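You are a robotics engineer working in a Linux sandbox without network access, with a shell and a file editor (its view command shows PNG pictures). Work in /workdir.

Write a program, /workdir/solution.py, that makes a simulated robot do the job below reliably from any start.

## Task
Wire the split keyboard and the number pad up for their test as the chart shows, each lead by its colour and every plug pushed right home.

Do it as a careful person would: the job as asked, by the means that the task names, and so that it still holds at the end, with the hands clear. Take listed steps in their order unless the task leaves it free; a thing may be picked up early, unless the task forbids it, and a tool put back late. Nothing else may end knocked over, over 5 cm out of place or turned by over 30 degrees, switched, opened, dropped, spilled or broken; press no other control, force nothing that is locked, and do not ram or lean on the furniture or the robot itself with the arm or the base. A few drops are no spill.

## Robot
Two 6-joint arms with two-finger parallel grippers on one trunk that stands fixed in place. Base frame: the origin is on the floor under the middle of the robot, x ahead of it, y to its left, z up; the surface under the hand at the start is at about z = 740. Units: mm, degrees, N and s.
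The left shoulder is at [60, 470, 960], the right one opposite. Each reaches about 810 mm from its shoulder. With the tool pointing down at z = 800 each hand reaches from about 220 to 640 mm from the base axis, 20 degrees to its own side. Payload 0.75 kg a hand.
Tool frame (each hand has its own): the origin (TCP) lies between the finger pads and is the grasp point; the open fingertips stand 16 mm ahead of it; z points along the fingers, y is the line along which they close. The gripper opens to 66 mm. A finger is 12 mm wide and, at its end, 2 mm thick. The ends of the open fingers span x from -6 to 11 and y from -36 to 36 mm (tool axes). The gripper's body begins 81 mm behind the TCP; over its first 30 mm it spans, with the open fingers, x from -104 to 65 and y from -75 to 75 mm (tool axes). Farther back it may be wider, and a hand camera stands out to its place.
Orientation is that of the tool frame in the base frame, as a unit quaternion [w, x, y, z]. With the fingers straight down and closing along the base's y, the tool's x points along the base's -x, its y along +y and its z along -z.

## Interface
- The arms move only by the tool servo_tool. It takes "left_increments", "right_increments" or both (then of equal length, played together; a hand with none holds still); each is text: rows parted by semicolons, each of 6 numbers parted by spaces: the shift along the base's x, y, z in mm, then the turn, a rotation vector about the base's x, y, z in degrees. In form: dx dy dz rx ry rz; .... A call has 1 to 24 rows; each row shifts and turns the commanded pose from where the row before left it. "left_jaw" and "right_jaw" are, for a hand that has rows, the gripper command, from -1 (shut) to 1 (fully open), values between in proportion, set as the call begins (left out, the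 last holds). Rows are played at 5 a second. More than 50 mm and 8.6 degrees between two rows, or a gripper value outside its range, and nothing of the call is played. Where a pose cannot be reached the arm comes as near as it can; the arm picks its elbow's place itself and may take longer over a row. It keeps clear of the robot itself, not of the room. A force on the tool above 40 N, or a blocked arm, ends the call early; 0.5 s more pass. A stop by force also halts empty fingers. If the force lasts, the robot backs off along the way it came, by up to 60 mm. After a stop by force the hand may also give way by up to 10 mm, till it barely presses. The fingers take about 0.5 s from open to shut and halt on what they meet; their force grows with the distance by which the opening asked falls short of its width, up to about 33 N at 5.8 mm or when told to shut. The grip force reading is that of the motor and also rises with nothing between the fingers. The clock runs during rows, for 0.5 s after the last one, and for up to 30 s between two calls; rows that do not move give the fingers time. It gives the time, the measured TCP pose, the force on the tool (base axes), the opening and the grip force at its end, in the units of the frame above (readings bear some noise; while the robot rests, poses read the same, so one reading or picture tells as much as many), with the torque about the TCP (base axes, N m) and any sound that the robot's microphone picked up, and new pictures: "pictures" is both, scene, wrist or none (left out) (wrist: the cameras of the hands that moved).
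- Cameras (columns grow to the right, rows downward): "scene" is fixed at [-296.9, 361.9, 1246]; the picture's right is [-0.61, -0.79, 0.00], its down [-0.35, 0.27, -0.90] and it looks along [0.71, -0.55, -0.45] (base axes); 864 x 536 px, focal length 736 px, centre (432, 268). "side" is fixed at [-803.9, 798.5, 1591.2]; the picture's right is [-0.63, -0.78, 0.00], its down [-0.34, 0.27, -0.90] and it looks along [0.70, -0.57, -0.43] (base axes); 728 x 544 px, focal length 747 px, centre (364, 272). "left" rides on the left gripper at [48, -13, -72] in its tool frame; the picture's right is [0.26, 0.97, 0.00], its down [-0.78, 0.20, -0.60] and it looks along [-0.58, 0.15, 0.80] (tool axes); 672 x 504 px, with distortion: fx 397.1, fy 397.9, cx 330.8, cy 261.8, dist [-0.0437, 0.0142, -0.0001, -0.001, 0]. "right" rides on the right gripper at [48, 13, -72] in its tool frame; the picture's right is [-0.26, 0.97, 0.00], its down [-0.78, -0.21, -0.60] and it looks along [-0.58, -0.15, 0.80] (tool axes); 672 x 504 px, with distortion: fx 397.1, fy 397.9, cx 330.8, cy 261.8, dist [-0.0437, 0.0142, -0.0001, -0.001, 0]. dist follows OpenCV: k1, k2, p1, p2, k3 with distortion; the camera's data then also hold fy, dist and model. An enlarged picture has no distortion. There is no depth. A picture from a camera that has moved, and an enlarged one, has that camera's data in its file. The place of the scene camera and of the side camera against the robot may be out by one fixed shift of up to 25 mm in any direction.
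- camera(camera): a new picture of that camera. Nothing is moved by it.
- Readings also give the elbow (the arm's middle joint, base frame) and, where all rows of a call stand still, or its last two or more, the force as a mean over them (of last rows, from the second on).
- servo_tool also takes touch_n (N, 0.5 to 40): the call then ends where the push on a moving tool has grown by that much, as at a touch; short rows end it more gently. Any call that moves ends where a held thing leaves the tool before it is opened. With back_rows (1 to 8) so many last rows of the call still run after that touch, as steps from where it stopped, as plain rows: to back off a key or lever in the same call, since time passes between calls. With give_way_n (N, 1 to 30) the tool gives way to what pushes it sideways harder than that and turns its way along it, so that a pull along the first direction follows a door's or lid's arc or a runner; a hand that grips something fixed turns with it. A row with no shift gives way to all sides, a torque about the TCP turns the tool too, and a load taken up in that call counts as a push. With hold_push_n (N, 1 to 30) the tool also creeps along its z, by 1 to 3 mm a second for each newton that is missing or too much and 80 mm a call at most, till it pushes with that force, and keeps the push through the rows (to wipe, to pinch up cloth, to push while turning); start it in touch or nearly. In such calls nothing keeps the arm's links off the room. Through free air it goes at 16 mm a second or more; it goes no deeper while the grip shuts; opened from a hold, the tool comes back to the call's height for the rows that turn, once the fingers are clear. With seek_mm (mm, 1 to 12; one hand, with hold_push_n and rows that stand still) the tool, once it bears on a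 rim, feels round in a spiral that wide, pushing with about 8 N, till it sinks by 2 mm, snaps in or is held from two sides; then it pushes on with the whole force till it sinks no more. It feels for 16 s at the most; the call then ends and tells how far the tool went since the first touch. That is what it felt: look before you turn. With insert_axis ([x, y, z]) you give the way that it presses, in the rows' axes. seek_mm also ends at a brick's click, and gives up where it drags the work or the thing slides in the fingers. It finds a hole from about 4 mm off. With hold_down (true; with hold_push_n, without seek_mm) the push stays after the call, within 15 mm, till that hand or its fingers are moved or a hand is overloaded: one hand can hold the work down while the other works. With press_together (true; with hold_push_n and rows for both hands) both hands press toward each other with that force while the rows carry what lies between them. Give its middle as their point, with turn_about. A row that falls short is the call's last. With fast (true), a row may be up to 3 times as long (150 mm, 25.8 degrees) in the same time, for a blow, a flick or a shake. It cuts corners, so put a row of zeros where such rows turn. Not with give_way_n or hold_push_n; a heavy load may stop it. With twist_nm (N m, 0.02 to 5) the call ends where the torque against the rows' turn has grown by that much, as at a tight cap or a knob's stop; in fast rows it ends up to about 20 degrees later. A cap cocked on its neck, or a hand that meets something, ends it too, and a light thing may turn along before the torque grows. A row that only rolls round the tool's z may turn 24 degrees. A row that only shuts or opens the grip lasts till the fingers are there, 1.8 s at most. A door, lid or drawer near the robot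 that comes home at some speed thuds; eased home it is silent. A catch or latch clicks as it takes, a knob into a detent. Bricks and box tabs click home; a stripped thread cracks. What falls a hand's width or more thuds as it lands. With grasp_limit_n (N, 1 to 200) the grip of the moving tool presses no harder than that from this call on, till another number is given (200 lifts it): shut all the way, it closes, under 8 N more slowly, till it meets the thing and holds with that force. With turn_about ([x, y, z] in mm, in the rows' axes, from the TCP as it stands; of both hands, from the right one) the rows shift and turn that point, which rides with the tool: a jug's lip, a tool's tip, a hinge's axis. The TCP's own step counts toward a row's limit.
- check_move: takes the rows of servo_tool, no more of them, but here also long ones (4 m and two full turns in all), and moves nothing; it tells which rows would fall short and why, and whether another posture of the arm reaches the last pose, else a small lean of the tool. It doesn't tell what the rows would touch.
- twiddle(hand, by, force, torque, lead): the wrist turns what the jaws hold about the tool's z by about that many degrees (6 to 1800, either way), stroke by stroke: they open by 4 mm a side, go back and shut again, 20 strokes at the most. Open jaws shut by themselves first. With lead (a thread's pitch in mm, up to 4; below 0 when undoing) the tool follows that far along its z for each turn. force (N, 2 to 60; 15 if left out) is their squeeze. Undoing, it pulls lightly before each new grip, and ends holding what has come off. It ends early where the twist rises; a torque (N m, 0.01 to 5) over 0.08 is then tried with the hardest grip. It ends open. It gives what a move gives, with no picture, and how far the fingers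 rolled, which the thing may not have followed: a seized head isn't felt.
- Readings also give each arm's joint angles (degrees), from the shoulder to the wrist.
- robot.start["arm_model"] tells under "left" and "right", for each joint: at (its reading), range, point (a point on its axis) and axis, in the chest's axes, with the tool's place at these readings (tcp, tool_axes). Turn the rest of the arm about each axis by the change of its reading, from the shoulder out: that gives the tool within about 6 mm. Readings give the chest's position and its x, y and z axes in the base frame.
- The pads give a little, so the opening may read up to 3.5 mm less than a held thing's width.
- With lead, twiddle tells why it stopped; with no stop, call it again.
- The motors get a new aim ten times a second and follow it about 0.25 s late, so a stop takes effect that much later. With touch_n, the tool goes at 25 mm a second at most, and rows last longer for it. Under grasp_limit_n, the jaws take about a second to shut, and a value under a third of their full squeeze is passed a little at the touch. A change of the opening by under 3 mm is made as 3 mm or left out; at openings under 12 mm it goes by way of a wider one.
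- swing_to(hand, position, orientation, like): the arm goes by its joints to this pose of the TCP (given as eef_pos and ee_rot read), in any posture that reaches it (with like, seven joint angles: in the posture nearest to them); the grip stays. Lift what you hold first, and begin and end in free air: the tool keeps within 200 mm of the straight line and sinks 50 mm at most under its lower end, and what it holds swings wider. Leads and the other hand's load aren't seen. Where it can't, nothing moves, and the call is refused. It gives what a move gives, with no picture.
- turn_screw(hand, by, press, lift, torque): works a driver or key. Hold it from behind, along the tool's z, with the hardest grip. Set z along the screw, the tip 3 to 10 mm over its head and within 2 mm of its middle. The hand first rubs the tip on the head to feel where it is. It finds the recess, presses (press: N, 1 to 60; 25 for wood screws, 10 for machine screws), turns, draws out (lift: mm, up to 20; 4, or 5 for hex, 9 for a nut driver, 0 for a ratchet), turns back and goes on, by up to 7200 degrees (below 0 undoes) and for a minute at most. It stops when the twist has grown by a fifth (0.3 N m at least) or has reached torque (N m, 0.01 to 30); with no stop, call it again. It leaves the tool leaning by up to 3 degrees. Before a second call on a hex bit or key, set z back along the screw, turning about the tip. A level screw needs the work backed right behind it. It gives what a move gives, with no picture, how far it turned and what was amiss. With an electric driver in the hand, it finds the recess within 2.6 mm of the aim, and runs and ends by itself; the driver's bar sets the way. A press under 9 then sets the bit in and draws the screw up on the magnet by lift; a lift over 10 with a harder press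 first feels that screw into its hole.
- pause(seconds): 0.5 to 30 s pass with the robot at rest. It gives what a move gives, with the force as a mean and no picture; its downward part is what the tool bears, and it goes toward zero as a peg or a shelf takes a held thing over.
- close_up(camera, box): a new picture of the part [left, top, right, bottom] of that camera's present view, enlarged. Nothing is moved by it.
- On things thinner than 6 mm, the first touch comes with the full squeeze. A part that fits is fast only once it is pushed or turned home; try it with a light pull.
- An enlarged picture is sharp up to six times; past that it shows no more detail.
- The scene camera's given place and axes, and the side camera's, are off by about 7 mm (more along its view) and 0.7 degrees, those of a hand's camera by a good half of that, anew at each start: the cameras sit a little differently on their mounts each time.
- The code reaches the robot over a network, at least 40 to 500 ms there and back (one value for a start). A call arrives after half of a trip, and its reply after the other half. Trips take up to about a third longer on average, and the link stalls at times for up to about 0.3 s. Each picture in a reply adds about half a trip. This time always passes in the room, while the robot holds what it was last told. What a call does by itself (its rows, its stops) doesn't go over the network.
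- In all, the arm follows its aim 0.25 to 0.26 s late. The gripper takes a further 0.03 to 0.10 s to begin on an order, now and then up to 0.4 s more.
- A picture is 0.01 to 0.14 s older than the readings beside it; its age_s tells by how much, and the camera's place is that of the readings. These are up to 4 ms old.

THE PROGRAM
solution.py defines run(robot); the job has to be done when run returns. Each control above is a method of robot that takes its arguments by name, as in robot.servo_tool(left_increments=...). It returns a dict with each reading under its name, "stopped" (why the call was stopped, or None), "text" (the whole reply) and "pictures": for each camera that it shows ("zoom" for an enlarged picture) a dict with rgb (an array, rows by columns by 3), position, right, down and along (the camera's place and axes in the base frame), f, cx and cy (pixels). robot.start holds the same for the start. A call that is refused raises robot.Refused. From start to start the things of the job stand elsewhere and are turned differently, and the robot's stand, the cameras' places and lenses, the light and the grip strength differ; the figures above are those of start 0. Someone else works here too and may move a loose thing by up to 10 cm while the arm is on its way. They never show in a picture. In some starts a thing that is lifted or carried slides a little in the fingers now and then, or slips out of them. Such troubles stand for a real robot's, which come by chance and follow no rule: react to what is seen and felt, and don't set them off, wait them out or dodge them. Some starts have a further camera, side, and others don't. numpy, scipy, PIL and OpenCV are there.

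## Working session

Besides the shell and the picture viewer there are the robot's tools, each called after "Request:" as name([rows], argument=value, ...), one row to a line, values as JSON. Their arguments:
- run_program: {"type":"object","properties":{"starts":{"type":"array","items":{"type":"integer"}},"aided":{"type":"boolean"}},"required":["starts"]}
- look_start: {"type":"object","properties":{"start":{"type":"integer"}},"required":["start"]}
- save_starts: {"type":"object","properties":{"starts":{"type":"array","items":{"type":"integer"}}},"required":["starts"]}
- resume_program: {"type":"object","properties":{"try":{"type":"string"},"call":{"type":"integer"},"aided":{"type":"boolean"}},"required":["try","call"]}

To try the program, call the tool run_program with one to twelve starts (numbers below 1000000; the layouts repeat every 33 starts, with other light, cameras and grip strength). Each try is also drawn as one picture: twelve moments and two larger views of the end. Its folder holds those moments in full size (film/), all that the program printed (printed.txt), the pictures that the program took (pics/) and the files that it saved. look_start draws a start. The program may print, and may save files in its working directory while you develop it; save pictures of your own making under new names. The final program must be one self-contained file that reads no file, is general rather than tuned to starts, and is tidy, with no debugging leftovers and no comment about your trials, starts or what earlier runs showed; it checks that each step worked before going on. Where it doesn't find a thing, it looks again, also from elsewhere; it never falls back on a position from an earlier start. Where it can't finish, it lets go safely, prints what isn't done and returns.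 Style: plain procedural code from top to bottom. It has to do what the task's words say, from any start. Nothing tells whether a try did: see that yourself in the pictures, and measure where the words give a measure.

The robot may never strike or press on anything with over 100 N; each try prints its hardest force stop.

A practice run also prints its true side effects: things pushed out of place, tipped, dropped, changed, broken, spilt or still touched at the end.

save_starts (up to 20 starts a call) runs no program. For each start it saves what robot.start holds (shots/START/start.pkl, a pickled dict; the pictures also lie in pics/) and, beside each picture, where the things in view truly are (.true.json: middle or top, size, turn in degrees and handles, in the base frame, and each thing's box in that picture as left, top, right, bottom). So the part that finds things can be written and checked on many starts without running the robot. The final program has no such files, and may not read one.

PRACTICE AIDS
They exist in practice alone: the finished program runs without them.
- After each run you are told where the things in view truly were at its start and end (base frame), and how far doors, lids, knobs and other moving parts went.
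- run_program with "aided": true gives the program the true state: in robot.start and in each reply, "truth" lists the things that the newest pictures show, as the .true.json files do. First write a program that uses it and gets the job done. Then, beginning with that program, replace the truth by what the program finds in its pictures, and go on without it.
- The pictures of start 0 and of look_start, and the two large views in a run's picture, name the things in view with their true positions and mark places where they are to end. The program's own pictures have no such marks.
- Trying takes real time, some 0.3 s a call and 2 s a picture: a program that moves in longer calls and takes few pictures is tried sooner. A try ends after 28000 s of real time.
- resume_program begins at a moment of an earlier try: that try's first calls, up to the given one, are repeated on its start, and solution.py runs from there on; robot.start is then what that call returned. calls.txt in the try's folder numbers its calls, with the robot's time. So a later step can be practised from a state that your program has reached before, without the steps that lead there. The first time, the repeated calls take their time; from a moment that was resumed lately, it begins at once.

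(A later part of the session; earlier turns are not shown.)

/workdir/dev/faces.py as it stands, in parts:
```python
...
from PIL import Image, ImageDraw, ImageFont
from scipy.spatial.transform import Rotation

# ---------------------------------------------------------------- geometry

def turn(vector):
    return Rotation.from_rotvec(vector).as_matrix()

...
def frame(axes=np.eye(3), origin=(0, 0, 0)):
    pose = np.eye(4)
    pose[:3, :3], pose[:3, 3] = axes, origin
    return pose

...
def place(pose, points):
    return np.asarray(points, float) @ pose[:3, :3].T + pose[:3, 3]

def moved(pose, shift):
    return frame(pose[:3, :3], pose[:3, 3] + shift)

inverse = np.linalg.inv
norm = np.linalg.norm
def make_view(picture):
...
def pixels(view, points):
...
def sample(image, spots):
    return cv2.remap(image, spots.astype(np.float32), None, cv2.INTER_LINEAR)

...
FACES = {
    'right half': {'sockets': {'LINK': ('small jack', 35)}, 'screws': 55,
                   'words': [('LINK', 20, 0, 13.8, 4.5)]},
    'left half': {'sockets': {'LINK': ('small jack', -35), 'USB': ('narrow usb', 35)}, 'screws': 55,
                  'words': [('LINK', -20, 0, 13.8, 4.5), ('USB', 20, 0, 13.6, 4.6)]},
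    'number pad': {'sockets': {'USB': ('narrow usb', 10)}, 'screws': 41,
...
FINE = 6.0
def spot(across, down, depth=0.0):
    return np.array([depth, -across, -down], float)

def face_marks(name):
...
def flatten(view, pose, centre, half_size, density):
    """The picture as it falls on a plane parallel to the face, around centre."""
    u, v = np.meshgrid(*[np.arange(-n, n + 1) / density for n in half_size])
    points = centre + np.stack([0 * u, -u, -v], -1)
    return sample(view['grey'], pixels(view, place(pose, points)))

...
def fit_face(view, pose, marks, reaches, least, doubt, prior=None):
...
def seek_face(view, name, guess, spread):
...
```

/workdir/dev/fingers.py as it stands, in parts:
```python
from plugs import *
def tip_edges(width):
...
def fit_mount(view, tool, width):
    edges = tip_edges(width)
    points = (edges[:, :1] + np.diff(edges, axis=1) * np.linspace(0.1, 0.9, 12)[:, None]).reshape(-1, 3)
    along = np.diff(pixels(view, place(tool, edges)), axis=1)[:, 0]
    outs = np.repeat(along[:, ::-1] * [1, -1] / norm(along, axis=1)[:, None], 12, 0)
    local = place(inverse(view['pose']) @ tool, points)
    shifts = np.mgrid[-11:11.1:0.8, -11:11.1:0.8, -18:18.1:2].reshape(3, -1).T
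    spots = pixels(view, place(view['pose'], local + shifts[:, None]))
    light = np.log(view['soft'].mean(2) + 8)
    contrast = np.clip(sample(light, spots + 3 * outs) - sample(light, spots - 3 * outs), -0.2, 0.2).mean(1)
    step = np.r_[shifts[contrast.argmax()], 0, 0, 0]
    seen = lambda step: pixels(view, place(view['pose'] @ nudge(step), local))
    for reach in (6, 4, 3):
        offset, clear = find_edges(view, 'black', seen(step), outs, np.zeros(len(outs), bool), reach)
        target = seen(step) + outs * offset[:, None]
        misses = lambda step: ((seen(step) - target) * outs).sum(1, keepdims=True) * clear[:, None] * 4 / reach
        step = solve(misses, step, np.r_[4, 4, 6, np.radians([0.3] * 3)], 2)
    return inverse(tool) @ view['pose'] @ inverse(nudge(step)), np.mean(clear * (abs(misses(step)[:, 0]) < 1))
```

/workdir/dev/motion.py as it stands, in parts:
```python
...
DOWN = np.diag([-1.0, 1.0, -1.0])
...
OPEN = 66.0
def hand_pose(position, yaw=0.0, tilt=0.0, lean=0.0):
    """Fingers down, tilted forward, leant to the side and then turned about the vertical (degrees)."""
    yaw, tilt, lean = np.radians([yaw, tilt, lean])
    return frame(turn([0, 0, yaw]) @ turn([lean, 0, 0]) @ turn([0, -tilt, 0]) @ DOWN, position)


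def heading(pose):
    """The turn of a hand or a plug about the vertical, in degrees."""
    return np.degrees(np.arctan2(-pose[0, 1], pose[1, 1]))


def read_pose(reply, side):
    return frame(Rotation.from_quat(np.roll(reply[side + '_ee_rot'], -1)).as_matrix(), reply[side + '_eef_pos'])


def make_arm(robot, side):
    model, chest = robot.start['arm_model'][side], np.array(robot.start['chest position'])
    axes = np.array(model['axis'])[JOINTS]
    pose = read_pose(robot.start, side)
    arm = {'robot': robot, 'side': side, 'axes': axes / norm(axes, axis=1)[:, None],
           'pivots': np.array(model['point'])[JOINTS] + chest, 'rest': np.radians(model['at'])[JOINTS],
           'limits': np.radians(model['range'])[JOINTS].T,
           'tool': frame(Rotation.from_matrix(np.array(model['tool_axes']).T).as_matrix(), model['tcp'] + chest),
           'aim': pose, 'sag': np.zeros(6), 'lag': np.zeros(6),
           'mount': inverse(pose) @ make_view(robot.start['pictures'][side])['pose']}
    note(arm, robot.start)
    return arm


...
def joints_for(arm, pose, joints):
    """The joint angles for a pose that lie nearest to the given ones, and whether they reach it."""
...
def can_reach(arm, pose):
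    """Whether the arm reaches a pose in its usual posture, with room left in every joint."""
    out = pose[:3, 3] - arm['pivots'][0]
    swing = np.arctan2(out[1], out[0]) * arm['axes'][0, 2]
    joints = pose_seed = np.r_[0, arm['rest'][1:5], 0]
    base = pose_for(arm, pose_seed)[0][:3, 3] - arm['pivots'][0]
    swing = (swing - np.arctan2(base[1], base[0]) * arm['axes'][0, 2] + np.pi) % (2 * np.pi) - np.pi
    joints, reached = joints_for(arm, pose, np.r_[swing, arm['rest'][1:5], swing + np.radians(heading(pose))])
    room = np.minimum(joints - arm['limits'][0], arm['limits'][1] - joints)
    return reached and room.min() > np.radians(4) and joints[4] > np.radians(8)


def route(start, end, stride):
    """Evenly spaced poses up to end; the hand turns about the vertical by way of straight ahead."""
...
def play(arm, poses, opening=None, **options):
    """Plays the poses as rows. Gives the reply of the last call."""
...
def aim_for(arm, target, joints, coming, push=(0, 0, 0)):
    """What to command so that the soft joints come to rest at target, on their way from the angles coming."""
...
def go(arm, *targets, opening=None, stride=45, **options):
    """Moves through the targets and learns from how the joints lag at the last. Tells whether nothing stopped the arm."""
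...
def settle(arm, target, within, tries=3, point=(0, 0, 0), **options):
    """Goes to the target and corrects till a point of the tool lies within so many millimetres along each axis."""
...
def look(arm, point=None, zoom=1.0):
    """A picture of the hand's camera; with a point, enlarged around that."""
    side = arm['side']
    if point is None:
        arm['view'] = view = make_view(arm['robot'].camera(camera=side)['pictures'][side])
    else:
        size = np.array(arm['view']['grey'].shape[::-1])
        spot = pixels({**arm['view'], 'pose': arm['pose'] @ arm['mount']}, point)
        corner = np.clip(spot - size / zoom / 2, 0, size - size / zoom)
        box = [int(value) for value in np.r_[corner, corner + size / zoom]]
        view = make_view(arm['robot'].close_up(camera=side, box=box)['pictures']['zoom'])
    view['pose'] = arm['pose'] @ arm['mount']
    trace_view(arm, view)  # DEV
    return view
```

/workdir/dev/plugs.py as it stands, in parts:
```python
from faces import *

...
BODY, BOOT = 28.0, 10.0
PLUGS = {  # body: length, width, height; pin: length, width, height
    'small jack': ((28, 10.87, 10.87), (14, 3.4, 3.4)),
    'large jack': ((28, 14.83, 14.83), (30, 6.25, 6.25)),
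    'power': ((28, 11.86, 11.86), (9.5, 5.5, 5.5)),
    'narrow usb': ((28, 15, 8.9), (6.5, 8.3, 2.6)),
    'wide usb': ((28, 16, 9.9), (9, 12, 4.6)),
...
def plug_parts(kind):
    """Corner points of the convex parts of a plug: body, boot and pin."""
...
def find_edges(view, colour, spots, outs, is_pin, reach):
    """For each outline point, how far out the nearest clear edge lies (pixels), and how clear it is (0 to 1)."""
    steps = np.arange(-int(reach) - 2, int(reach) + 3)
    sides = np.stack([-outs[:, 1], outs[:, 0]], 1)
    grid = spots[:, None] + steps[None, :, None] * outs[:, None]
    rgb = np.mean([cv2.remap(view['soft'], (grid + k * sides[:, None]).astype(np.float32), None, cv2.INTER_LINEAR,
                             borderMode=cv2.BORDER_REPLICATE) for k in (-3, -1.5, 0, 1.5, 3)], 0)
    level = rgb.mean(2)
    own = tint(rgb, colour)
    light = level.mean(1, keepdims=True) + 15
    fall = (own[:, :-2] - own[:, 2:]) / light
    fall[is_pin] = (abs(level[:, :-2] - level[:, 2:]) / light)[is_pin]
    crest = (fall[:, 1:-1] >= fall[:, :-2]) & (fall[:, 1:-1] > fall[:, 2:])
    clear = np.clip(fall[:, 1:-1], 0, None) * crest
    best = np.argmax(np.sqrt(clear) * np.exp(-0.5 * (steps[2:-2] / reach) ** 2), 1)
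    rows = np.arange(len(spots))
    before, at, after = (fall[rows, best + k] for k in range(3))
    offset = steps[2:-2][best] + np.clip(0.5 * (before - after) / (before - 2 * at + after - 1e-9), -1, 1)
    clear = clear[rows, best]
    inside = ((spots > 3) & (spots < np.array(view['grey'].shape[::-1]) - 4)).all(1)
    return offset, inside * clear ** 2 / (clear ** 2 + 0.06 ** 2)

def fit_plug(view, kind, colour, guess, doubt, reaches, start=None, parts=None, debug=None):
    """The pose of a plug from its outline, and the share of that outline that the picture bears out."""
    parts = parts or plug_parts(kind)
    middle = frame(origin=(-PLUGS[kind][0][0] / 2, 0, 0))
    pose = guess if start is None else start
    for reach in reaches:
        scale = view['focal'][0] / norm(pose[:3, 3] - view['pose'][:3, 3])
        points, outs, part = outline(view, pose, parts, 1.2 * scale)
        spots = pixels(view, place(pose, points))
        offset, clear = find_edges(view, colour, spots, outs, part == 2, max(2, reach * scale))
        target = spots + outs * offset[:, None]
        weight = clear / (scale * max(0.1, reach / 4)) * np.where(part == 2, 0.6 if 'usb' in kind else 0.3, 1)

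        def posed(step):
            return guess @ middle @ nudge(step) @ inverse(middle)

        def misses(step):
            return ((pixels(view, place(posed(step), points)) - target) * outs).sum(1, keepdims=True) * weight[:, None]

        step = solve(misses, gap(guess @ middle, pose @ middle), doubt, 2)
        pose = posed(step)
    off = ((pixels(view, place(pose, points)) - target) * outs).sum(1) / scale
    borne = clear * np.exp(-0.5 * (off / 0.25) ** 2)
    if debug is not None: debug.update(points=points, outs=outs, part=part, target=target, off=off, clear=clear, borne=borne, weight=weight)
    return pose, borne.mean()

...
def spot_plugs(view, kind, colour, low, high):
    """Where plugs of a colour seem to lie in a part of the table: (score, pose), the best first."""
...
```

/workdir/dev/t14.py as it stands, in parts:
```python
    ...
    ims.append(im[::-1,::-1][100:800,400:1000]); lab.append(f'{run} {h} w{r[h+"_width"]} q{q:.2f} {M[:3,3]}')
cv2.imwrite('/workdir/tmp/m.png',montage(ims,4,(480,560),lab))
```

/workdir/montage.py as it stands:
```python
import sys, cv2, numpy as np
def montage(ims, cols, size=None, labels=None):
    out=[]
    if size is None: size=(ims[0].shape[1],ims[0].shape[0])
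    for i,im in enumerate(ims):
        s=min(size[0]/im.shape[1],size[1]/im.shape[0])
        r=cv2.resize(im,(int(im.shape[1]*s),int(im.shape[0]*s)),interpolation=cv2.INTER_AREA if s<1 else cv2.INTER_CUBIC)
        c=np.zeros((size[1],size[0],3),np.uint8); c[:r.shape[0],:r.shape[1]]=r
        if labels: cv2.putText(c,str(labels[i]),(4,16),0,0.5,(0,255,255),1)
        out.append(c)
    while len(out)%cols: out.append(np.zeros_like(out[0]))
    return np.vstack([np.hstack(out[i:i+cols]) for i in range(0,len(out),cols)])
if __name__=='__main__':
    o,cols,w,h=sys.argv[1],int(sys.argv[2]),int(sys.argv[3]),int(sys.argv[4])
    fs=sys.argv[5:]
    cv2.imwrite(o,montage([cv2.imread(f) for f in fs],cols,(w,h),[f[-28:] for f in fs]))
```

```bash
cd /workdir; python3 - <<'E'
import re
s=open('dev/motion.py').read()
a=s.index("    out = pose[:3, 3] - arm['pivots'][0]"); b=s.index("    room = np.minimum")
s=s[:a]+"""    out, sense = pose[:3, 3] - arm['pivots'][0], arm['axes'][0, 2]
    swing = np.degrees(np.arctan2(out[1], out[0])) * sense
    joints, reached = joints_for(arm, pose, np.radians([swing, 30, 90, 0, 55, swing - sense * heading(pose)]))
"""+s[b:]
s=s.replace("""    pose = read_pose(robot.start, side)
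""","""    pose = read_pose(robot.start, side)
    mount = inverse(pose) @ make_view(robot.start['pictures'][side])['pose']
""").replace("""           'mount': inverse(pose) @ make_view(robot.start['pictures'][side])['pose']}""","""           'stated mount': mount, 'mount': mount, 'view': make_view(robot.start['pictures'][side])}""")
s=s.replace("""        arm['view'] = view = make_view(""","""        view = make_view(""")
s=s.replace("""    view['pose'] = arm['pose'] @ arm['mount']
""","""    view['hand'] = view['pose'] @ inverse(arm['stated mount'])
    view['pose'] = view['hand'] @ arm['mount']
""")
open('dev/motion.py','w').write(s)
E
cat > dev/hooks.py <<'E'
"""Development hooks: logging, picture keeping, checkpoints."""
import sys, os, time, pickle, cv2, numpy as np
np.set_printoptions(precision=2, suppress=True, linewidth=200)
D = {'calls': 0, 'views': 0, 'out': None, 't0': time.time(), 'truth': {}, 'moves': []}
def say(*a):
    if D['out'] is None: D['out'] = open('out.txt', 'w', buffering=1)
    print(*[('%.2f' % x if isinstance(x, (float, np.floating)) else x) for x in a], file=D['out'])
def six(T, ref=None):
    from scipy.spatial.transform import Rotation
    if ref is not None: T = np.linalg.inv(ref) @ T
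    return np.r_[T[:3, 3], np.degrees(Rotation.from_matrix(T[:3, :3]).as_rotvec())]
def trace_move(arm, reply, options, rows):
    extra = [l for l in reply['text'].split('\n') if not l.startswith(('time', 'left_', 'right_', 'chest', 'left joints', 'right joints'))]
    opt = {k: v for k, v in options.items() if 'increments' not in k}
    say('    #%d %s' % (D['calls'], arm['side'][0]), rows, 'at', arm['pose'][:3, 3], 'aim', arm['aim'][:3, 3] - arm['pose'][:3, 3], 'F', np.round(arm['force']), 'w', arm['width'], opt or '', *extra, 't%.0f/%.0f' % (reply['time'], time.time() - D['t0']))
    D['moves'].append((D['calls'], arm['side'], arm['pose'], arm['aim'], arm['joints'], arm['force']))
def trace_view(arm, view):
    os.makedirs('v', exist_ok=True)
    n = view['n'] = D['calls']
    cv2.imwrite('v/%04d.png' % n, view['rgb'][:, :, ::-1], [cv2.IMWRITE_PNG_COMPRESSION, 1])
    meta = {k: v for k, v in view.items() if k not in ('rgb', 'soft', 'grey')}
    meta.update(side=arm['side'], width=arm['width'], joints=arm['joints'], truth=D.get('last truth'))
    pickle.dump(meta, open('v/%04d.pkl' % n, 'wb'))
def mark(view, tag, **data):
    with open('marks.pkl', 'ab') as f: pickle.dump((view.get('n'), tag, data), f)
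class Spy:
    def __init__(s, robot): s.robot = robot; s.start = robot.start; s.Refused = robot.Refused
    def __getattr__(s, name):
        if name.startswith('__'): raise AttributeError(name)
        f = getattr(s.robot, name)
        def call(**k):
            D['calls'] += 1
            r = f(**k)
            if r.get('truth'): D['last truth'] = r['truth']
            return r
        return call
    def __reduce__(s): return (int, (0,))
def checkpoint(name, state):
    pickle.dump((state, D['calls']), open('cp_%04d_%s.pkl' % (D['calls'], name.replace(' ', '_')), 'wb'))
    say('CHECKPOINT', D['calls'], name)
def restore(robot):
    """If this is a resumed try, the checkpoint whose readings match."""
    import glob
    if robot.start['time'] < 1: return None
    want = open('/workdir/tmp/resume.txt').read().split()
    start = os.getcwd().split('_start')[-1]
    path = [p for p in want if '_start%s/' % start in p][0]
    state, D['calls'] = pickle.load(open(path, 'rb'))
    for arm in state['arms'].values(): arm['robot'] = robot
    say('RESUMED', path)
    return state
E
cat > dev/job.py <<'E'
from motion import *  # DEV

# ---------------------------------------------------------------- the job

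TILT = 20.0  # of the hand, forward, so that the camera sees plug and socket past the fingers
HOLD = 17.0  # how far behind its shoulder a plug is held
TIP_CORNERS = np.array([(x, y, z) for x, z in ((-2.1, 15.7), (7.6, 16)) for y in (-1, 1)])
PINCH = np.array([2.75, 0, 11.5])  # where the middle of a held plug lies in the tool frame
ROW = {'right half': (-15, 458, 777), 'left half': (-15, 315, 777), 'number pad': (-15, 184, 777),
       'tester': (0, 0, 778), 'microphone': (0, -163, 778), 'supply': (0, -270, 779)}
PARK = {'left': (300, 250, 1000), 'right': (300, -430, 1000)}


def calibrate(arm, views):
    """Finds where the camera truly sits on the hand, from the fingertips in the mean of some pictures."""
    mean = {**views[0], 'soft': np.mean([view['soft'] for view in views], 0), 'pose': arm['stated mount']}
    arm['mount'], quality = fit_mount(mean, np.eye(4), arm['width'])
    say('mount', arm['side'], six(arm['mount'], arm['stated mount']), quality)  # DEV
    for view in views:
        view['pose'] = view['hand'] @ arm['mount']


def socket_of(face, name, label):
    return face @ frame(origin=spot(FACES[name]['sockets'][label][1], 0))


def survey(arm, name, guess, label, tilt=TILT, spread=(30, 30, 25)):
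    """Looks at a device's face from near by. Gives its pose, or None."""
    socket = socket_of(guess, name, label)
    go(arm, hand_pose(socket[:3, 3] + (-62, 0, 72), 0, tilt), opening=OPEN)
    view = look(arm)
    face, quality, found = seek_face(view, name, guess, spread)
    say('survey', name, six(face), quality, len(found))  # DEV
    mark(view, 'face', name=name, pose=face, found=[(m['kind'], miss, s) for m, miss, s in found])  # DEV
    return face if quality > 0.4 else None


def face_patches(view, name, face):
    """Small pieces of the picture of a face, to know it again by when the fingers hide most of it."""
    patches = []
    for whole in face_marks(name):
        half = np.array(whole['look'].shape[::-1]) // 2
        pieces = max(1, round(half[0] / (4 * FINE))) if whole['kind'].isupper() else 1
        for piece in range(pieces):
            centre = whole['centre'] + spot((2 * piece + 1 - pieces) * half[0] / pieces / FINE, 0)
            less = int(FINE) if 'hole' in whole['kind'] else 0
            seen = flatten(view, face, centre, (half[0] // pieces - less, half[1] - less), FINE)
            if seen.min() > 0 and seen.std() > 3:
                patches.append({**whole, 'centre': centre, 'look': seen})
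    return patches


def finger_outlines(view, width):
    """The outlines of the two fingers in a picture of the hand's camera."""
    corners = np.array([(-2.1, 0, 15.7), (7.6, 0, 16), (-2.1, 2.1, 15.7), (7.6, 2.1, 16), (-9, 1.9, -4), (11.9, 10.2, -4),
                        (-19.5, 4.8, -34), (17, 2.5, -24), (16.2, 18.3, -24), (-28, 7, -58), (22, 3, -58), (22, 36, -58)])
    corners[:, 1] += width / 2
    return [cv2.convexHull(pixels(view, place(view['hand'], corners * [1, side, 1])).astype(np.float32)) for side in (-1, 1)]


def cover(view, outlines, margin):
    """A mask of what these outlines hide, widened by a margin (in millimetres at the fingertips)."""
    mask = np.zeros(view['grey'].shape, np.uint8)
    for outline in outlines:
        cv2.fillConvexPoly(mask, np.int32(np.round(outline)), 1)
    size = 2 * int(margin * view['focal'][0] / 95) + 1
    return cv2.dilate(mask, np.ones((size, size)))


def grasp_pose(plug, kind, tilt, opening):
    """The hand's pose for taking a plug off the table, with its fingertips just down on the table."""
    hand = hand_pose((0, 0, 0), heading(plug), tilt)
    lowest = place(hand, TIP_CORNERS)[:, 2].min()
    hand[:3, 3] = place(plug, (-HOLD, 0, 0)) - place(hand, PINCH)
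    hand[2, 3] = place(plug, (-HOLD, 0, 0))[2] - PLUGS[kind][0][2] / 2 - lowest
    return hand


def see_plug(view, kind, colour, near, radius):
    """The plug of this kind that lies nearest to where it is expected, or None."""
    middle = place(near, (-BODY / 2, 0, 0))
    best = None
    for score, guess in spot_plugs(view, kind, colour, np.int32(middle[:2] - radius - 60), np.int32(middle[:2] + radius + 60))[:3]:
        if norm(place(guess, (-BODY / 2, 0, 0))[:2] - middle[:2]) > radius:
            continue
        for flip in (np.eye(4), frame(turn([0, 0, np.pi]), (-BODY, 0, 0))):
            pose, quality = fit_plug(view, kind, colour, guess @ flip, np.r_[10, 10, 10, np.radians([4, 4, 10])], (3, 2, 1.5, 1, 0.6, 0.4))
            say('   candidate', score, six(pose), quality)  # DEV
            if best is None or quality > best[1]:
                best = pose, quality
    if best: mark(view, 'plug', kind=kind, colour=colour, pose=best[0], quality=best[1])  # DEV
    return best[0] if best and best[1] > 0.4 else None


def pick_up(arm, kind, colour, plug, tilt):
    """Takes the plug that was seen from afar. Gives its pose in the tool frame, or None."""
    opening = PLUGS[kind][0][1] + 14
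    hand = grasp_pose(plug, kind, tilt, opening)
    back = turn([0, 0, np.radians(heading(plug))])
    go(arm, moved(hand, back @ (-55, 0, 105)), opening=OPEN)
    plug = see_plug(look(arm), kind, colour, plug, 60)
    if plug is None:
        return None
    hand = grasp_pose(plug, kind, tilt, opening)
    back = turn([0, 0, np.radians(heading(plug))])
    go(arm, moved(hand, back @ (-15, 0, 30)), opening=45)
    view = look(arm, place(plug, (-12, 0, 0)), 2)
    plug, quality = fit_plug(view, kind, colour, plug, np.r_[10, 10, 10, np.radians([4, 4, 6])], (5, 3, 2, 1.5, 1, 0.6, 0.4))
    say('near plug', six(plug), quality)  # DEV
    mark(view, 'plug', kind=kind, colour=colour, pose=plug, quality=quality)  # DEV
    hand = grasp_pose(plug, kind, tilt, opening)
    settle(arm, moved(hand, (0, 0, 12)), 1.0, 2, opening=opening)
    go(arm, moved(hand, (0, 0, -1)), stride=6)
    say('down', six(arm['pose'], hand))  # DEV
    play(arm, [arm['aim']] * 4, 0)
    held = inverse(arm['pose']) @ plug
    say('gripped', arm['width'], six(held))  # DEV
    go(arm, moved(hand, (0, 0, 65)), stride=20)
    return held


def see_held(view, arm, kind, colour, held):
    """Where the plug lies in the tool frame now, and how well the picture bears that out."""
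    pitch = np.arctan2(held[2, 0], -held[0, 0])
    square = frame(turn([0, pitch, 0]) @ DOWN, held[:3, 3] * (1, 0, 1))
    view = {**view, 'hidden': cover(view, finger_outlines(view, arm['width']), 0.8)}
    doubt = np.r_[3, 0.6, 2, np.radians([2, 5, 1.5])]
    pose, quality = fit_plug(view, kind, colour, view['hand'] @ square, doubt, (2, 1.5, 1, 0.6, 0.4))
    mark(view, 'plug', kind=kind, colour=colour, pose=pose, quality=quality, hidden=True)  # DEV
    return inverse(view['hand']) @ pose, quality


def see_face(view, arm, kind, held, face, patches, reaches, doubt):
    """The pose of the face from those of its patches that neither the fingers nor the plug hide."""
    outlines = [cv2.convexHull(pixels(view, place(view['hand'] @ held, part)).astype(np.float32)) for part in plug_parts(kind)]
    clear = {**view, 'grey': 1.0 - cover(view, outlines + finger_outlines(view, arm['width']), 0.3).astype(np.float32)}
    shown = [patch for patch in patches
             if flatten(clear, face, patch['centre'], np.array(patch['look'].shape[::-1]) // 2, FINE).mean() > 0.93]
    face, found = fit_face(view, face, shown, reaches, 0.7, doubt)
    mark(view, 'face', name=None, pose=face, found=[(m['kind'], miss, s) for m, miss, s in found], centres=[m['centre'] for m, _, _ in found], shown=[m['centre'] for m in shown])  # DEV
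    return face, found


def hand_for(socket, kind, held, standoff):
    """The hand's pose that puts the plug in line with the socket, its tip so far in front of the mouth."""
    hand = socket @ frame(origin=(-PLUGS[kind][1][0] - standoff, 0, 0)) @ inverse(held)
    return hand


def run(robot):
    robot = Spy(robot)  # DEV
    import experiment; experiment.run(robot, globals())  # DEV
E
python3 - <<'E'
s=open('/workdir/dev/plugs.py').read()
s=s.replace("""    return offset, inside * clear ** 2 / (clear ** 2 + 0.06 ** 2)""","""    if 'hidden' in view:
        inside &= sample(view['hidden'], spots[None])[0] == 0
    return offset, inside * clear ** 2 / (clear ** 2 + 0.06 ** 2), inside""")
s=s.replace("offset, clear = find_edges(view, colour","offset, clear, shown = find_edges(view, colour")
s=s.replace("return pose, borne.mean()","return pose, borne.sum() / max(shown.sum(), 0.3 * len(shown))")
s=s.replace("from faces import *","from faces import *  # DEV")
open('/workdir/dev/plugs.py','w').write(s)
s=open('/workdir/dev/fingers.py').read()
s=s.replace("offset, clear = find_edges","offset, clear, _ = find_edges").replace("from plugs import *","from plugs import *  # DEV")
open('/workdir/dev/fingers.py','w').write(s)
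s=open('/workdir/dev/faces.py').read()
s=s.replace("from scipy.spatial.transform import Rotation\n","from scipy.spatial.transform import Rotation\nimport sys; sys.path.insert(0, '/workdir/dev'); from hooks import *  # DEV\n")
open('/workdir/dev/faces.py','w').write(s)
E
cat > dev/experiment.py <<'E'
from job import *
def run(robot,G):
    job=restore(robot)
    if job is None:
        job={'arms':{s:make_arm(robot,s) for s in ('left','right')}}
        arm=job['arms']['right']; left=job['arms']['left']
        go(left,hand_pose(PARK['left']))
        views=[]
        for y in (-520,-330,-140):
            go(arm,hand_pose((260,y,1000))); views.append(look(arm))
        calibrate(arm,views)
        go(arm,hand_pose((280,-260,920),0,10)); v=look(arm)
        face,q,found=seek_face(v,'tester',frame(origin=(490,-265,778)),(110,70,40))
        say('tester',six(face),q)
        face=frame(origin=face[:3,3])
        for kind,colour,label in (('power','black','POWER'),('wide usb','yellow','PAD'),('large jack','white','MIC')):
            c=[(s,p,i) for i,v in enumerate(views) for s,p in spot_plugs(v,kind,colour,np.array([170,int(v['hand'][1,3])-220]),np.array([int(face[0,3])+10,int(v['hand'][1,3])+220])) if s>0.66]
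            for s,p,i in c: say(colour,i,s,six(p))
            want=-90 if kind=='wide usb' else 90
            c=[(s,p,i) for s,p,i in c if abs(heading(p)-want)<50 and can_reach(arm,grasp_pose(p,kind,TILT,30)) and p[0,3]<face[0,3]-70]
            if c: break
        plug=max(c,key=lambda t:t[0])[1]
        face=survey(arm,'tester',face,label)
        v=look(arm,socket_of(face,'tester',label)[:3,3],2)
        face,found=fit_face(v,face,face_marks('tester'),(1,.6),.55,np.r_[2,2,2,np.radians([.5,.5,.5])]); say('zoomed',six(face),[(m['kind'],miss) for m,miss,s in found])
        patches=face_patches(v,'tester',face)
        go(arm,moved(arm['pose'],(-60,0,60)))
        held=pick_up(arm,kind,colour,plug,TILT)
        v=look(arm,place(arm['pose'],PINCH),2); held,q=see_held(v,arm,kind,colour,held); say('held',six(held),q)
        socket=socket_of(face,'tester',label)
        T=hand_for(socket,kind,held,35)
        go(arm,moved(T,(-50,0,35)),T,stride=25)
        for standoff,reaches,d in ((35,(6,3,1.5,1),4),(14,(3,1.5,1),2),(14,(2,1),1)):
            settle(arm,hand_for(socket,kind,held,standoff),0.7,2)
            v=look(arm,place(arm['pose'],PINCH-(10,0,0)),2); held,q=see_held(v,arm,kind,colour,held); say('held',six(held),q)
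            face,found=see_face(v,arm,kind,held,face,patches,reaches,np.r_[d,d,d,np.radians([.5,.5,.5])]); socket=socket_of(face,'tester',label)
            say('face',six(face),[(m['kind'],miss,round(float(s),2)) for m,miss,s in found]); say('plug in socket frame',six(v['hand']@held,socket))
        job.update(kind=kind,colour=colour,label=label,face=face,patches=patches,held=held)
        checkpoint('before',job)
    arm=job['arms']['right']; kind,colour,label,face,patches,held=[job[k] for k in 'kind colour label face patches held'.split()]
    socket=socket_of(face,'tester',label); pin=PLUGS[kind][1][0]
    def rel(tag): say(tag,six(arm['pose']@held@frame(origin=(pin,0,0)),socket))
    settle(arm,hand_for(socket,kind,held,3),0.5,3); rel('at 3'); look(arm,place(arm['pose'],PINCH-(10,0,0)),2)
    for depth in np.r_[-1:-pin:-3]:
        go(arm,hand_for(socket,kind,held,depth)); rel('depth %d'%depth)
    look(arm,place(arm['pose'],PINCH-(10,0,0)),2)
    for F in (5,10,15,20,25,30):
        aim,_=aim_for(arm,hand_for(socket,kind,held,-pin),arm['joints'],arm['joints'],socket[:3,0]*F)
        r=play(arm,route(arm['aim'],aim,2)+[aim]*2); rel('push %d'%F)
        if r['stopped']: break
    v=look(arm,place(arm['pose'],PINCH-(10,0,0)),2); h2,q=see_held(v,arm,kind,colour,held); say('held',six(h2),q)
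    go(arm,arm['pose']); play(arm,[arm['aim']]*3,35); look(arm,place(arm['pose'],PINCH-(10,0,0)),2)
    go(arm,moved(arm['pose'],(-20,0,50))); look(arm,socket[:3,3],3)
E
cat > solution.py <<'E'
import sys; sys.path.insert(0,'/workdir/dev')
from job import *
E
python3 -c "
import sys; sys.path.insert(0,'/workdir/dev'); import experiment"
```

```text
(no output)
```

Request:
run_program(starts=[0,19,26], aided=true)

```text
start 0: the program ran to its end; ended at 64 s after 53 calls; force stops 1, the hardest at 45 N; side effects: none; picture: runs/009_start0/film.png
truly, at the start (base frame, mm): red test lead middle [428.0, 57.0, 743.0]; red small jack plug middle [404.0, 209.0, 745.0], turned 9.0 degrees; red small jack plug middle [453.0, -95.0, 745.0], turned -171.0 degrees; blue test lead middle [278.0, -84.0, 742.0]; blue narrow usb plug middle [271.0, 155.0, 744.0], turned 7.0 degrees; yellow test lead middle [315.0, 58.0, 743.0]; yellow narrow usb plug middle [278.0, 219.0, 744.0], turned 15.0 degrees; yellow wide usb plug middle [351.0, -105.0, 745.0], turned -167.0 degrees; white test lead middle [411.0, -300.0, 743.0]; white large jack plug middle [416.0, -133.0, 747.0], turned -2.0 degrees; white large jack plug middle [407.0, -467.0, 747.0], turned 178.0 degrees; black test lead middle [295.0, -406.0, 743.0]; black power plug middle [298.0, -230.0, 746.0], turned -1.0 degrees; black power plug middle [294.0, -583.0, 746.0], turned 179.0 degrees; left keyboard half middle [522.0, 25.0, 786.0], turned 90.0 degrees; number pad middle [517.0, -106.0, 786.0], turned 88.0 degrees
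truly, at the end (base frame, mm): red test lead middle [428.0, 57.0, 743.0]; red small jack plug middle [404.0, 209.0, 745.0], turned 9.0 degrees; red small jack plug middle [453.0, -95.0, 745.0], turned -171.0 degrees; blue test lead middle [278.0, -84.0, 742.0]; blue narrow usb plug middle [271.0, 155.0, 744.0], turned 7.0 degrees; yellow test lead middle [315.0, 58.0, 743.0]; yellow narrow usb plug middle [278.0, 219.0, 744.0], turned 15.0 degrees; yellow wide usb plug middle [351.0, -105.0, 745.0], turned -167.0 degrees; white test lead middle [411.0, -300.0, 743.0]; white large jack plug middle [416.0, -133.0, 747.0], turned -2.0 degrees; white large jack plug middle [407.0, -467.0, 747.0], turned 178.0 degrees; black test lead middle [295.0, -406.0, 743.0]; black power plug middle [296.0, -229.0, 746.0], turned 0.0 degrees; black power plug middle [293.0, -583.0, 746.0], turned 179.0 degrees; number pad middle [517.0, -106.0, 786.0], turned 88.0 degrees; right keyboard half middle [501.0, 168.0, 785.0], turned 88.0 degrees

start 19: the program ran to its end; ended at 55 s after 48 calls; force stops 1, the hardest at 40 N; side effects: none; picture: runs/009_start19/film.png
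truly, at the start (base frame, mm): red test lead middle [439.0, 130.0, 743.0]; red small jack plug middle [441.0, 284.0, 745.0], turned -1.0 degrees; red small jack plug middle [438.0, -24.0, 745.0], turned 180.0 degrees; blue test lead middle [292.0, 52.0, 742.0]; blue narrow usb plug middle [280.0, 292.0, 744.0], turned 3.0 degrees; blue wide usb plug middle [303.0, -189.0, 745.0], turned -177.0 degrees; yellow test lead middle [375.0, 132.0, 743.0]; yellow narrow usb plug middle [387.0, 297.0, 744.0], turned -4.0 degrees; yellow wide usb plug middle [362.0, -34.0, 745.0], turned 176.0 degrees; white test lead middle [438.0, -275.0, 743.0]; white large jack plug middle [441.0, -108.0, 747.0], turned -1.0 degrees; white large jack plug middle [438.0, -442.0, 747.0], turned 180.0 degrees; black test lead middle [303.0, -387.0, 743.0]; black power plug middle [349.0, -217.0, 746.0], turned -15.0 degrees; black power plug middle [257.0, -558.0, 746.0], turned 165.0 degrees; left keyboard half middle [522.0, 75.0, 786.0], turned 90.0 degrees
truly, at the end (base frame, mm): red test lead middle [439.0, 130.0, 743.0]; red small jack plug middle [441.0, 284.0, 745.0], turned -1.0 degrees; red small jack plug middle [438.0, -24.0, 745.0], turned 180.0 degrees; blue test lead middle [292.0, 52.0, 742.0]; blue narrow usb plug middle [280.0, 292.0, 744.0], turned 3.0 degrees; blue wide usb plug middle [303.0, -189.0, 745.0], turned -177.0 degrees; yellow test lead middle [375.0, 132.0, 743.0]; yellow narrow usb plug middle [387.0, 297.0, 744.0], turned -4.0 degrees; yellow wide usb plug middle [362.0, -34.0, 745.0], turned 176.0 degrees; white test lead middle [438.0, -275.0, 743.0]; white large jack plug middle [441.0, -108.0, 747.0], turned -1.0 degrees; white large jack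 plug middle [438.0, -442.0, 747.0], turned 180.0 degrees; black test lead middle [318.0, -393.0, 745.0]; black power plug middle [447.0, -293.0, 748.0], turned -81.0 degrees; black power plug middle [258.0, -553.0, 746.0], turned 165.0 degrees; number pad middle [517.0, -48.0, 786.0], turned 90.0 degrees

start 26: the program ran to its end; ended at 65 s after 49 calls; force stops 1, the hardest at 40 N; side effects: none; picture: runs/009_start26/film.png
truly, at the start (base frame, mm): red test lead middle [383.0, 111.0, 743.0]; red small jack plug middle [422.0, 260.0, 745.0], turned -15.0 degrees; red small jack plug middle [345.0, -38.0, 745.0], turned 166.0 degrees; blue test lead middle [324.0, -86.0, 742.0]; blue narrow usb plug middle [381.0, 147.0, 744.0], turned -22.0 degrees; blue wide usb plug middle [288.0, -325.0, 745.0], turned 172.0 degrees; yellow test lead middle [330.0, 64.0, 743.0]; yellow narrow usb plug middle [355.0, 227.0, 744.0], turned -12.0 degrees; yellow wide usb plug middle [304.0, -100.0, 745.0], turned 171.0 degrees; white test lead middle [393.0, -307.0, 743.0]; white large jack plug middle [376.0, -140.0, 747.0], turned 6.0 degrees; white large jack plug middle [413.0, -472.0, 747.0], turned -174.0 degrees; black test lead middle [387.0, -415.0, 744.0]; black power plug middle [426.0, -242.0, 746.0], turned -13.0 degrees; black power plug middle [347.0, -587.0, 746.0], turned 167.0 degrees; left keyboard half middle [522.0, 75.0, 786.0], turned 90.0 degrees
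truly, at the end (base frame, mm): red test lead middle [383.0, 111.0, 743.0]; red small jack plug middle [422.0, 260.0, 745.0], turned -15.0 degrees; red small jack plug middle [345.0, -38.0, 745.0], turned 166.0 degrees; blue test lead middle [324.0, -88.0, 742.0]; blue narrow usb plug middle [380.0, 146.0, 744.0], turned -20.0 degrees; blue wide usb plug middle [288.0, -326.0, 745.0], turned 172.0 degrees; yellow test lead middle [344.0, -49.0, 747.0]; yellow narrow usb plug middle [326.0, 108.0, 744.0], turned -2.0 degrees; yellow wide usb plug middle [442.0, -156.0, 747.0], turned -106.0 degrees; white test lead middle [393.0, -307.0, 743.0]; white large jack plug middle [376.0, -140.0, 747.0], turned 6.0 degrees; white large jack plug middle [413.0, -472.0, 747.0], turned -174.0 degrees; black test lead middle [387.0, -415.0, 744.0]; black power plug middle [426.0, -242.0, 746.0], turned -13.0 degrees; black power plug middle [347.0, -587.0, 746.0], turned 167.0 degrees; number pad middle [522.0, -55.0, 786.0], turned 90.0 degrees
```

```bash
cd /workdir; cut -c1-260 runs/009_start19/out.txt; grep -v '^    #' runs/009_start0/out.txt | head -30 | cut -c1-200
```

```text
    #1 l 6 at [ 299.4  248.9 1006.9] aim [-0.51  2.42 -5.77] F [ 5. -6.  2.] w 66.00  t2/1
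    #2 r 8 at [ 259.5 -518.5 1004.5] aim [-0.98 -0.81 -4.75] F [ 6. -0.  3.] w 66.00  t4/3
    #4 r 6 at [ 260.7 -327.9  996.8] aim [ 3.48 -0.08 -1.77] F [-4. -3. -4.] w 66.00  t6/5
    #6 r 6 at [ 261.4 -141.8  994.3] aim [-0.34  1.94  2.01] F [-4. -8. -1.] w 66.00  t8/8
mount right [ 3.43 -3.74  6.54  0.08  0.11 -0.25] 0.99
    #8 r 5 at [ 282.1 -261.1  926.4] aim [-0.32 -1.98 -2.22] F [ 4.  6. -1.] w 66.00  t10/10
tester [ 485.14 -232.78  775.92   -1.28   -0.93    0.45] 0.65
black 0 0.95 [ 249.21 -579.16  745.93   -0.     -0.   -110.  ]
black 1 0.96 [ 356.43 -214.21  745.93    0.      0.     80.  ]
black 2 0.85 [ 358.43 -215.21  745.93    0.      0.     80.  ]
    #10 r 5 at [ 421.7 -306.5  844.1] aim [ 3.59 -0.93 -1.88] F [-6. -4.  2.] w 66.00 {'right_jaw': 1.0} t15/19
survey tester [ 475.41 -226.76  775.04   -1.3    -0.52    0.57] 0.52 9
zoomed [ 473.84 -226.62  776.1    -1.2    -0.57    1.08] [('POWER', array([-0.01,  0.09])), ('TESTER', array([ 0.01, -0.24])), ('hole POWER', array([0.07, 0.34])), ('corner1-1', array([ 0.08, -0.33])), ('corner11', array([-0.06, -0.02]))]
    #13 r 4 at [ 358.7 -308.9  904.1] aim [-0.99  1.41  0.54] F [ 6.  4. -1.] w 66.00  t18/24
    #14 r 12 at [ 342.  -286.4  861.8] aim [ 5.74  1.35 -1.98] F [-7. -1.  1.] w 66.00 {'right_jaw': 1.0} t21/26
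   candidate 0.88 [ 350.71 -204.07  741.89    3.4     2.76   75.54] 0.78
   candidate 0.88 [ 344.05 -229.74  739.43    3.36    0.1  -104.48] 0.69
    #16 r 4 at [ 344.5 -237.8  786.4] aim [ 2.7   4.97 -4.31] F [-3. -2.  4.] w 45.10 {'right_jaw': 0.36363636363636354} t23/28
near plug [ 350.7  -200.8   744.      2.83    0.41   75.99] 0.81
    #18 r 2 at [ 345.1 -220.2  764.9] aim [ 3.25  6.36 -2.31] F [-4. -3.  5.] w 26.00 {'right_jaw': -0.21636363636363642} t24/30
    #19 r 2 at [ 345.1 -216.7  768.1] aim [5.82 7.12 5.49] F [-0.  0. -4.] w 26.00 {'right_jaw': -0.21636363636363642} t25/31
    #20 r 5 at [ 349.7 -218.   757.1] aim [ 2.67  1.87 -5.81] F [-4. -5. 11.] w 26.40  t27/32
down [-1.94 -3.2  -1.19  0.95 -0.47 -0.02]
    #21 r 4 at [ 344.5 -215.4  756.8] aim [ 7.87 -0.73 -5.51] F [-9. -6. 14.] w 10.50 {'right_jaw': -1.0} t29/34
gripped 10.50 [ -10.17   -2.52   17.48    1.   -160.76    3.37]
    #22 r 5 at [ 343.3 -218.5  816.8] aim [7.42 4.48 6.62] F [ 1.  2. -6.] w 10.50  t30/37
held [ -11.19    0.32   16.41   -0.61 -159.45    0.2 ] 0.96
    #24 r 14 at [ 413.9 -293.4  788.9] aim [ 4.46  1.21 -1.05] F [-5. -2.  3.] w 10.50  t34/45
    #25 r 2 at [ 413.1 -304.   788.5] aim [ 4.12  1.   -1.57] F [-6. -3.  2.] w 10.50  t35/47
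    #26 r 2 at [ 413.9 -302.9  788. ] aim [-0.24 -1.23 -4.47] F [2. 2. 4.] w 10.50  t36/49
held [ -10.88    0.36   16.45   -0.83 -159.4     0.69] 0.92
face [ 473.84 -226.62  776.1    -1.2    -0.57    1.08] []
plug in socket frame [-45.56  -0.34  -0.84   0.46   0.1    0.19]
    #28 r 2 at [ 433.8 -303.3  789.2] aim [ 5.36  0.75 -2.33] F [-6. -3.  2.] w 10.50  t37/52
    #29 r 2 at [ 437.  -301.3  789.1] aim [ 5.77  1.16 -1.94] F [-6. -3.  3.] w 10.50  t38/53
held [ -10.94    0.34   16.49   -0.82 -159.6     0.76] 0.91
face [ 473.58 -224.4   776.78   -1.18   -0.56    1.09] [('TESTER', array([-0.08,  0.01]), 0.98), ('TESTER', array([ 0.04, -0.02]), 0.99)]
plug in socket frame [-22.14  -1.22  -0.63   0.06  -0.51   0.41]
    #31 r 2 at [ 434.  -302.2  788.2] aim [ 4.01  5.14 -1.18] F [-4. -4.  2.] w 10.50  t40/56
    #32 r 2 at [ 437.  -298.   790.6] aim [6.47 6.8  7.13] F [ 2. -1. -5.] w 10.50  t41/58
held [ -10.98    0.34   16.5    -0.81 -159.73    0.8 ] 0.92
face [ 473.77 -224.35  777.12   -1.23   -0.59    1.13] [('TESTER', array([-0.06,  0.  ]), 0.98), ('TESTER', array([ 0.05, -0.03]), 0.98)]
plug in socket frame [-22.08   2.12   0.85   0.48  -0.48   0.07]
CHECKPOINT 33 before
    #34 r 2 at [ 444.6 -300.8  788.7] aim [ 5.55  0.82 -1.4 ] F [-6. -3.  2.] w 10.50  t42/61
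    #35 r 2 at [ 445.6 -300.7  789.4] aim [11.73  4.83  9.79] F [-6. -2. -4.] w 10.50  t43/62
    #36 r 2 at [ 445.7 -300.6  789.5] aim [12.6   5.74 10.47] F [-5. -0. -3.] w 10.50  t44/63
at 3 [-3.99 -0.97 -0.76 -0.24  0.25 -0.11]
    #38 r 2 at [ 445.8 -299.5  786.8] aim [13.4   4.26  3.78] F [-13.  -5.   6.] w 10.50  t46/66
depth -1 [-3.9   0.41 -3.43 -0.2   0.25  0.36]
    #39 r 2 at [ 446.4 -299.   786.6] aim [20.32  3.08  7.42] F [-23.  -7.   6.] w 10.50  t46/67
depth -4 [-3.46  0.7  -3.99 -0.36  1.06 -0.01]
    #40 r 2 at [ 447.3 -298.3  784.4] aim [31.44  2.48 14.37] F [-33. -10.   8.] w 10.50  t48/69
depth -7 [-2.62  1.64 -6.28 -0.7   1.29  0.63]
    #42 r 13 at [ 448.7 -298.1  782. ] aim [0. 0. 0.] F [2. 1. 0.] w 10.50  stops so far: 1, the hardest at 40 N stopped in row 10 (right hand): the force on the tool passed its limit at 40 N (the readings are from after the stop); the commanded pose is now th
push 5 [-1.34  1.84 -8.9  -0.43  1.76  0.45]
held [  -9.26   -0.13   13.99    0.56 -168.94   -0.68] 0.85
    #44 r 2 at [ 451.8 -297.7  778.2] aim [28.49  1.81 18.1 ] F [-33. -10.   3.] w 10.50  stops so far: 1, the hardest at 40 N t52/76
    #45 r 3 at [ 462.3 -292.6  783.9] aim [17.99 -3.29 12.4 ] F [-21.  -4.   1.] w 34.70 {'right_jaw': 0.06060606060606055} stops so far: 1, the hardest at 40 N t53/78
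    #47 r 3 at [ 465.7 -291.5  846.9] aim [0.57 1.92 7.9 ] F [ 3.  2. -5.] w 34.70  stops so far: 1, the hardest at 40 N t55/80
mount right [ 3.37 -0.11  2.73 -0.23  0.09 -0.17] 0.99
tester [ 480.44 -293.03  774.25    0.72   -0.78   -4.38] 0.78
black 0 0.98 [ 283.57 -603.79  745.93   -0.     -0.   -100.  ]
black 1 0.99 [ 308.   -223.    745.93    0.      0.     90.  ]
black 2 0.92 [ 298.43 -216.21  745.93    0.      0.     80.  ]
survey tester [ 481.33 -277.48  778.51    1.27    0.05   -3.66] 0.44 7
zoomed [ 480.05 -277.3   779.29    1.35   -0.07   -3.23] [('POWER', array([-0.04,  0.12])), ('TESTER', array([ 0.02, -0.28])), ('hole POWER', array([0.04, 0.39])), ('corner1-1', array([ 0.1, -0.3])), 
   candidate 0.87 [ 302.32 -211.6   740.89    1.88   -5.07   84.93] 0.75
   candidate 0.87 [ 299.27 -247.43  746.58    7.69   -0.58  -96.67] 0.44
near plug [ 300.04 -211.13  744.05    0.11   -4.11   85.83] 0.81
down [-0.8  -0.68 -2.88 -0.   -0.14  0.  ]
gripped 16.60 [ -11.15   -2.81   19.26   -0.5  -162.23   -4.31]
held [ -11.16   -0.     19.26    0.01 -162.29   -0.  ] 0.00
held [  -8.52    0.29   20.27   -0.82 -161.63   -0.95] 0.06
face [ 479.37 -279.4   779.42    1.32   -0.06   -3.25] [('corner11', array([ 0., -0.]), 0.97)]
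plug in socket frame [-46.78   2.69  -3.52  -0.65   1.05   0.3 ]
held [  -8.39    0.12   20.45   -0.13 -161.38    0.02] 0.02
face [ 477.59 -277.22  780.42    1.25    0.04   -3.26] [('POWER', array([-0.  , -0.01]), 0.97), ('POWER', array([ 0.03, -0.04]), 0.97), ('TESTER', array([-0.06,  0.03]), 0.98)]
plug in socket frame [-21.8   -0.74  -2.38   0.34   0.26   0.04]
held [  -8.75   -0.34   19.57   -0.11 -161.21    0.04] 0.02
face [ 477.43 -277.12  780.32    1.3     0.05   -3.29] [('POWER', array([-0.  ,  0.01]), 0.98), ('POWER', array([ 0.01, -0.  ]), 0.97), ('TESTER', array([-0.01,  0.01]), 0.99)]
plug in socket frame [-22.59  -0.45  -0.08  -0.23   0.06  -0.23]
CHECKPOINT 33 before
at 3 [-3.98 -1.38 -0.83 -0.33  0.2   0.39]
depth -1 [ 1.66 -0.4   0.7   0.02 -0.15 -0.25]
depth -4 [ 4.42 -0.05 -0.56  0.22 -0.03 -0.1 ]
depth -7 [ 6.66 -0.22 -0.5   0.22 -0.14 -0.1 ]
push 5 [13.21 -1.02  3.53 -0.1  -0.16 -0.27]
push 10 [13.36 -0.75  3.32 -0.03 -0.38  0.09]
push 15 [13.41 -1.11  3.38 -0.08 -0.51 -0.27]
```

```bash
cd /workdir; cat > dev/view.py <<'E'
"""view.py RUN n1,n2,.. [cols] [w] : pictures with overlays"""
import sys,pickle; sys.path.insert(0,'/workdir/dev'); sys.path.insert(0,'/workdir')
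from job import *
from montage import montage
def load(run,n):
    m=pickle.load(open(f'/workdir/runs/{run}/v/{n:04d}.pkl','rb')); rgb=cv2.imread(f'/workdir/runs/{run}/v/{n:04d}.png')[:,:,::-1].copy()
    m.update(rgb=rgb,soft=cv2.GaussianBlur(rgb.astype(np.float32),(0,0),1.0),grey=rgb.astype(np.float32).mean(2)); return m
def marks(run):
    out=[]
    try:
        with open(f'/workdir/runs/{run}/marks.pkl','rb') as f:
            while True: out.append(pickle.load(f))
    except (EOFError,FileNotFoundError): return out
def line(im,pts,c,closed=True): cv2.polylines(im,[np.int32(np.reshape(pts,(-1,2))*16)],closed,c,1,cv2.LINE_AA,4)
def overlay(v,ms,gain=1.4):
    im=np.clip(v['rgb'][:,:,::-1]*gain,0,255).astype(np.uint8).copy()
    for n,tag,d in ms:
        if n!=v['n']: continue
        if tag=='plug':
            for part in plug_parts(d['kind']): line(im,cv2.convexHull(pixels(v,place(d['pose'],part)).astype(np.float32)),(0,255,0))
            if d.get('hidden'):
                for o in finger_outlines(v,v['width']): line(im,o,(255,128,0))
        if tag=='face':
            cs=d.get('centres') if d.get('name') is None else [m['centre'] for m in face_marks(d['name'])]
            for c in d.get('shown',[]): cv2.circle(im,tuple(np.int32(pixels(v,place(d['pose'],c)))),6,(0,0,255),1)
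            for c in cs: cv2.circle(im,tuple(np.int32(pixels(v,place(d['pose'],c)))),3,(0,255,255),-1)
        if tag=='points':
            for c in d['points']: cv2.circle(im,tuple(np.int32(pixels(v,c))),3,(255,0,255),-1)
    return im[::-1,::-1]
if __name__=='__main__':
    ims=[];lab=[];rest=[]
    for a in sys.argv[1:]:
        if ':' not in a: rest.append(a); continue
        run,ns=a.split(':'); run=run.replace('_','_start'); ms=marks(run)
        for n in ns.split(','):
            v=load(run,int(n.rstrip('p'))); ims.append(overlay(v,[] if n.endswith('p') else ms)); lab.append(a.split(':')[0]+' '+n)
    cols=int(rest[0]) if rest else 3; w=int(rest[1]) if len(rest)>1 else 500
    cv2.imwrite('/workdir/tmp/m.png',montage(ims,cols,(w,w*3//4),lab))
E
sed -n '/near plug/,/^held/p' runs/009_start0/out.txt | cut -c1-200; ls runs/009_start19/v | grep png | tr '\n' ' '; python3 dev/view.py 009_19:11,12,17,23,27,30,37,41,43 3 560
```

```text
near plug [ 300.04 -211.13  744.05    0.11   -4.11   85.83] 0.81
    #18 r 2 at [ 300.7 -227.2  767.6] aim [ 2.98  2.8  -1.76] F [-4. -3.  3.] w 25.90 {'right_jaw': -0.21636363636363642} t25/30
    #19 r 2 at [ 298.  -231.6  766.5] aim [2.95 0.63 3.12] F [ 4.  4. -5.] w 25.90 {'right_jaw': -0.21636363636363642} t26/31
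    #20 r 5 at [ 299.4 -229.7  757.9] aim [ 2.78  4.99 -5.54] F [ -9. -11.  20.] w 26.90  t28/32
down [-0.8  -0.68 -2.88 -0.   -0.14  0.  ]
    #21 r 4 at [ 296.2 -228.1  758.2] aim [0. 0. 0.] F [-10. -12.  22.] w 16.60 {'right_jaw': -1.0} stops so far: 1, the hardest at 45 N stopped in row 1 (right hand): the force on the tool passed its
gripped 16.60 [ -11.15   -2.81   19.26   -0.5  -162.23   -4.31]
    #22 r 5 at [ 299.7 -226.3  817.4] aim [3.36 5.46 5.89] F [ 0. -0. -6.] w 16.60  stops so far: 1, the hardest at 45 N t30/35
held [ -11.16   -0.     19.26    0.01 -162.29   -0.  ] 0.00
0003.png 0005.png 0007.png 0009.png 0011.png 0012.png 0015.png 0017.png 0023.png 0027.png 0030.png 0033.png 0037.png 0041.png 0043.png 0046.png 0048.png 
```

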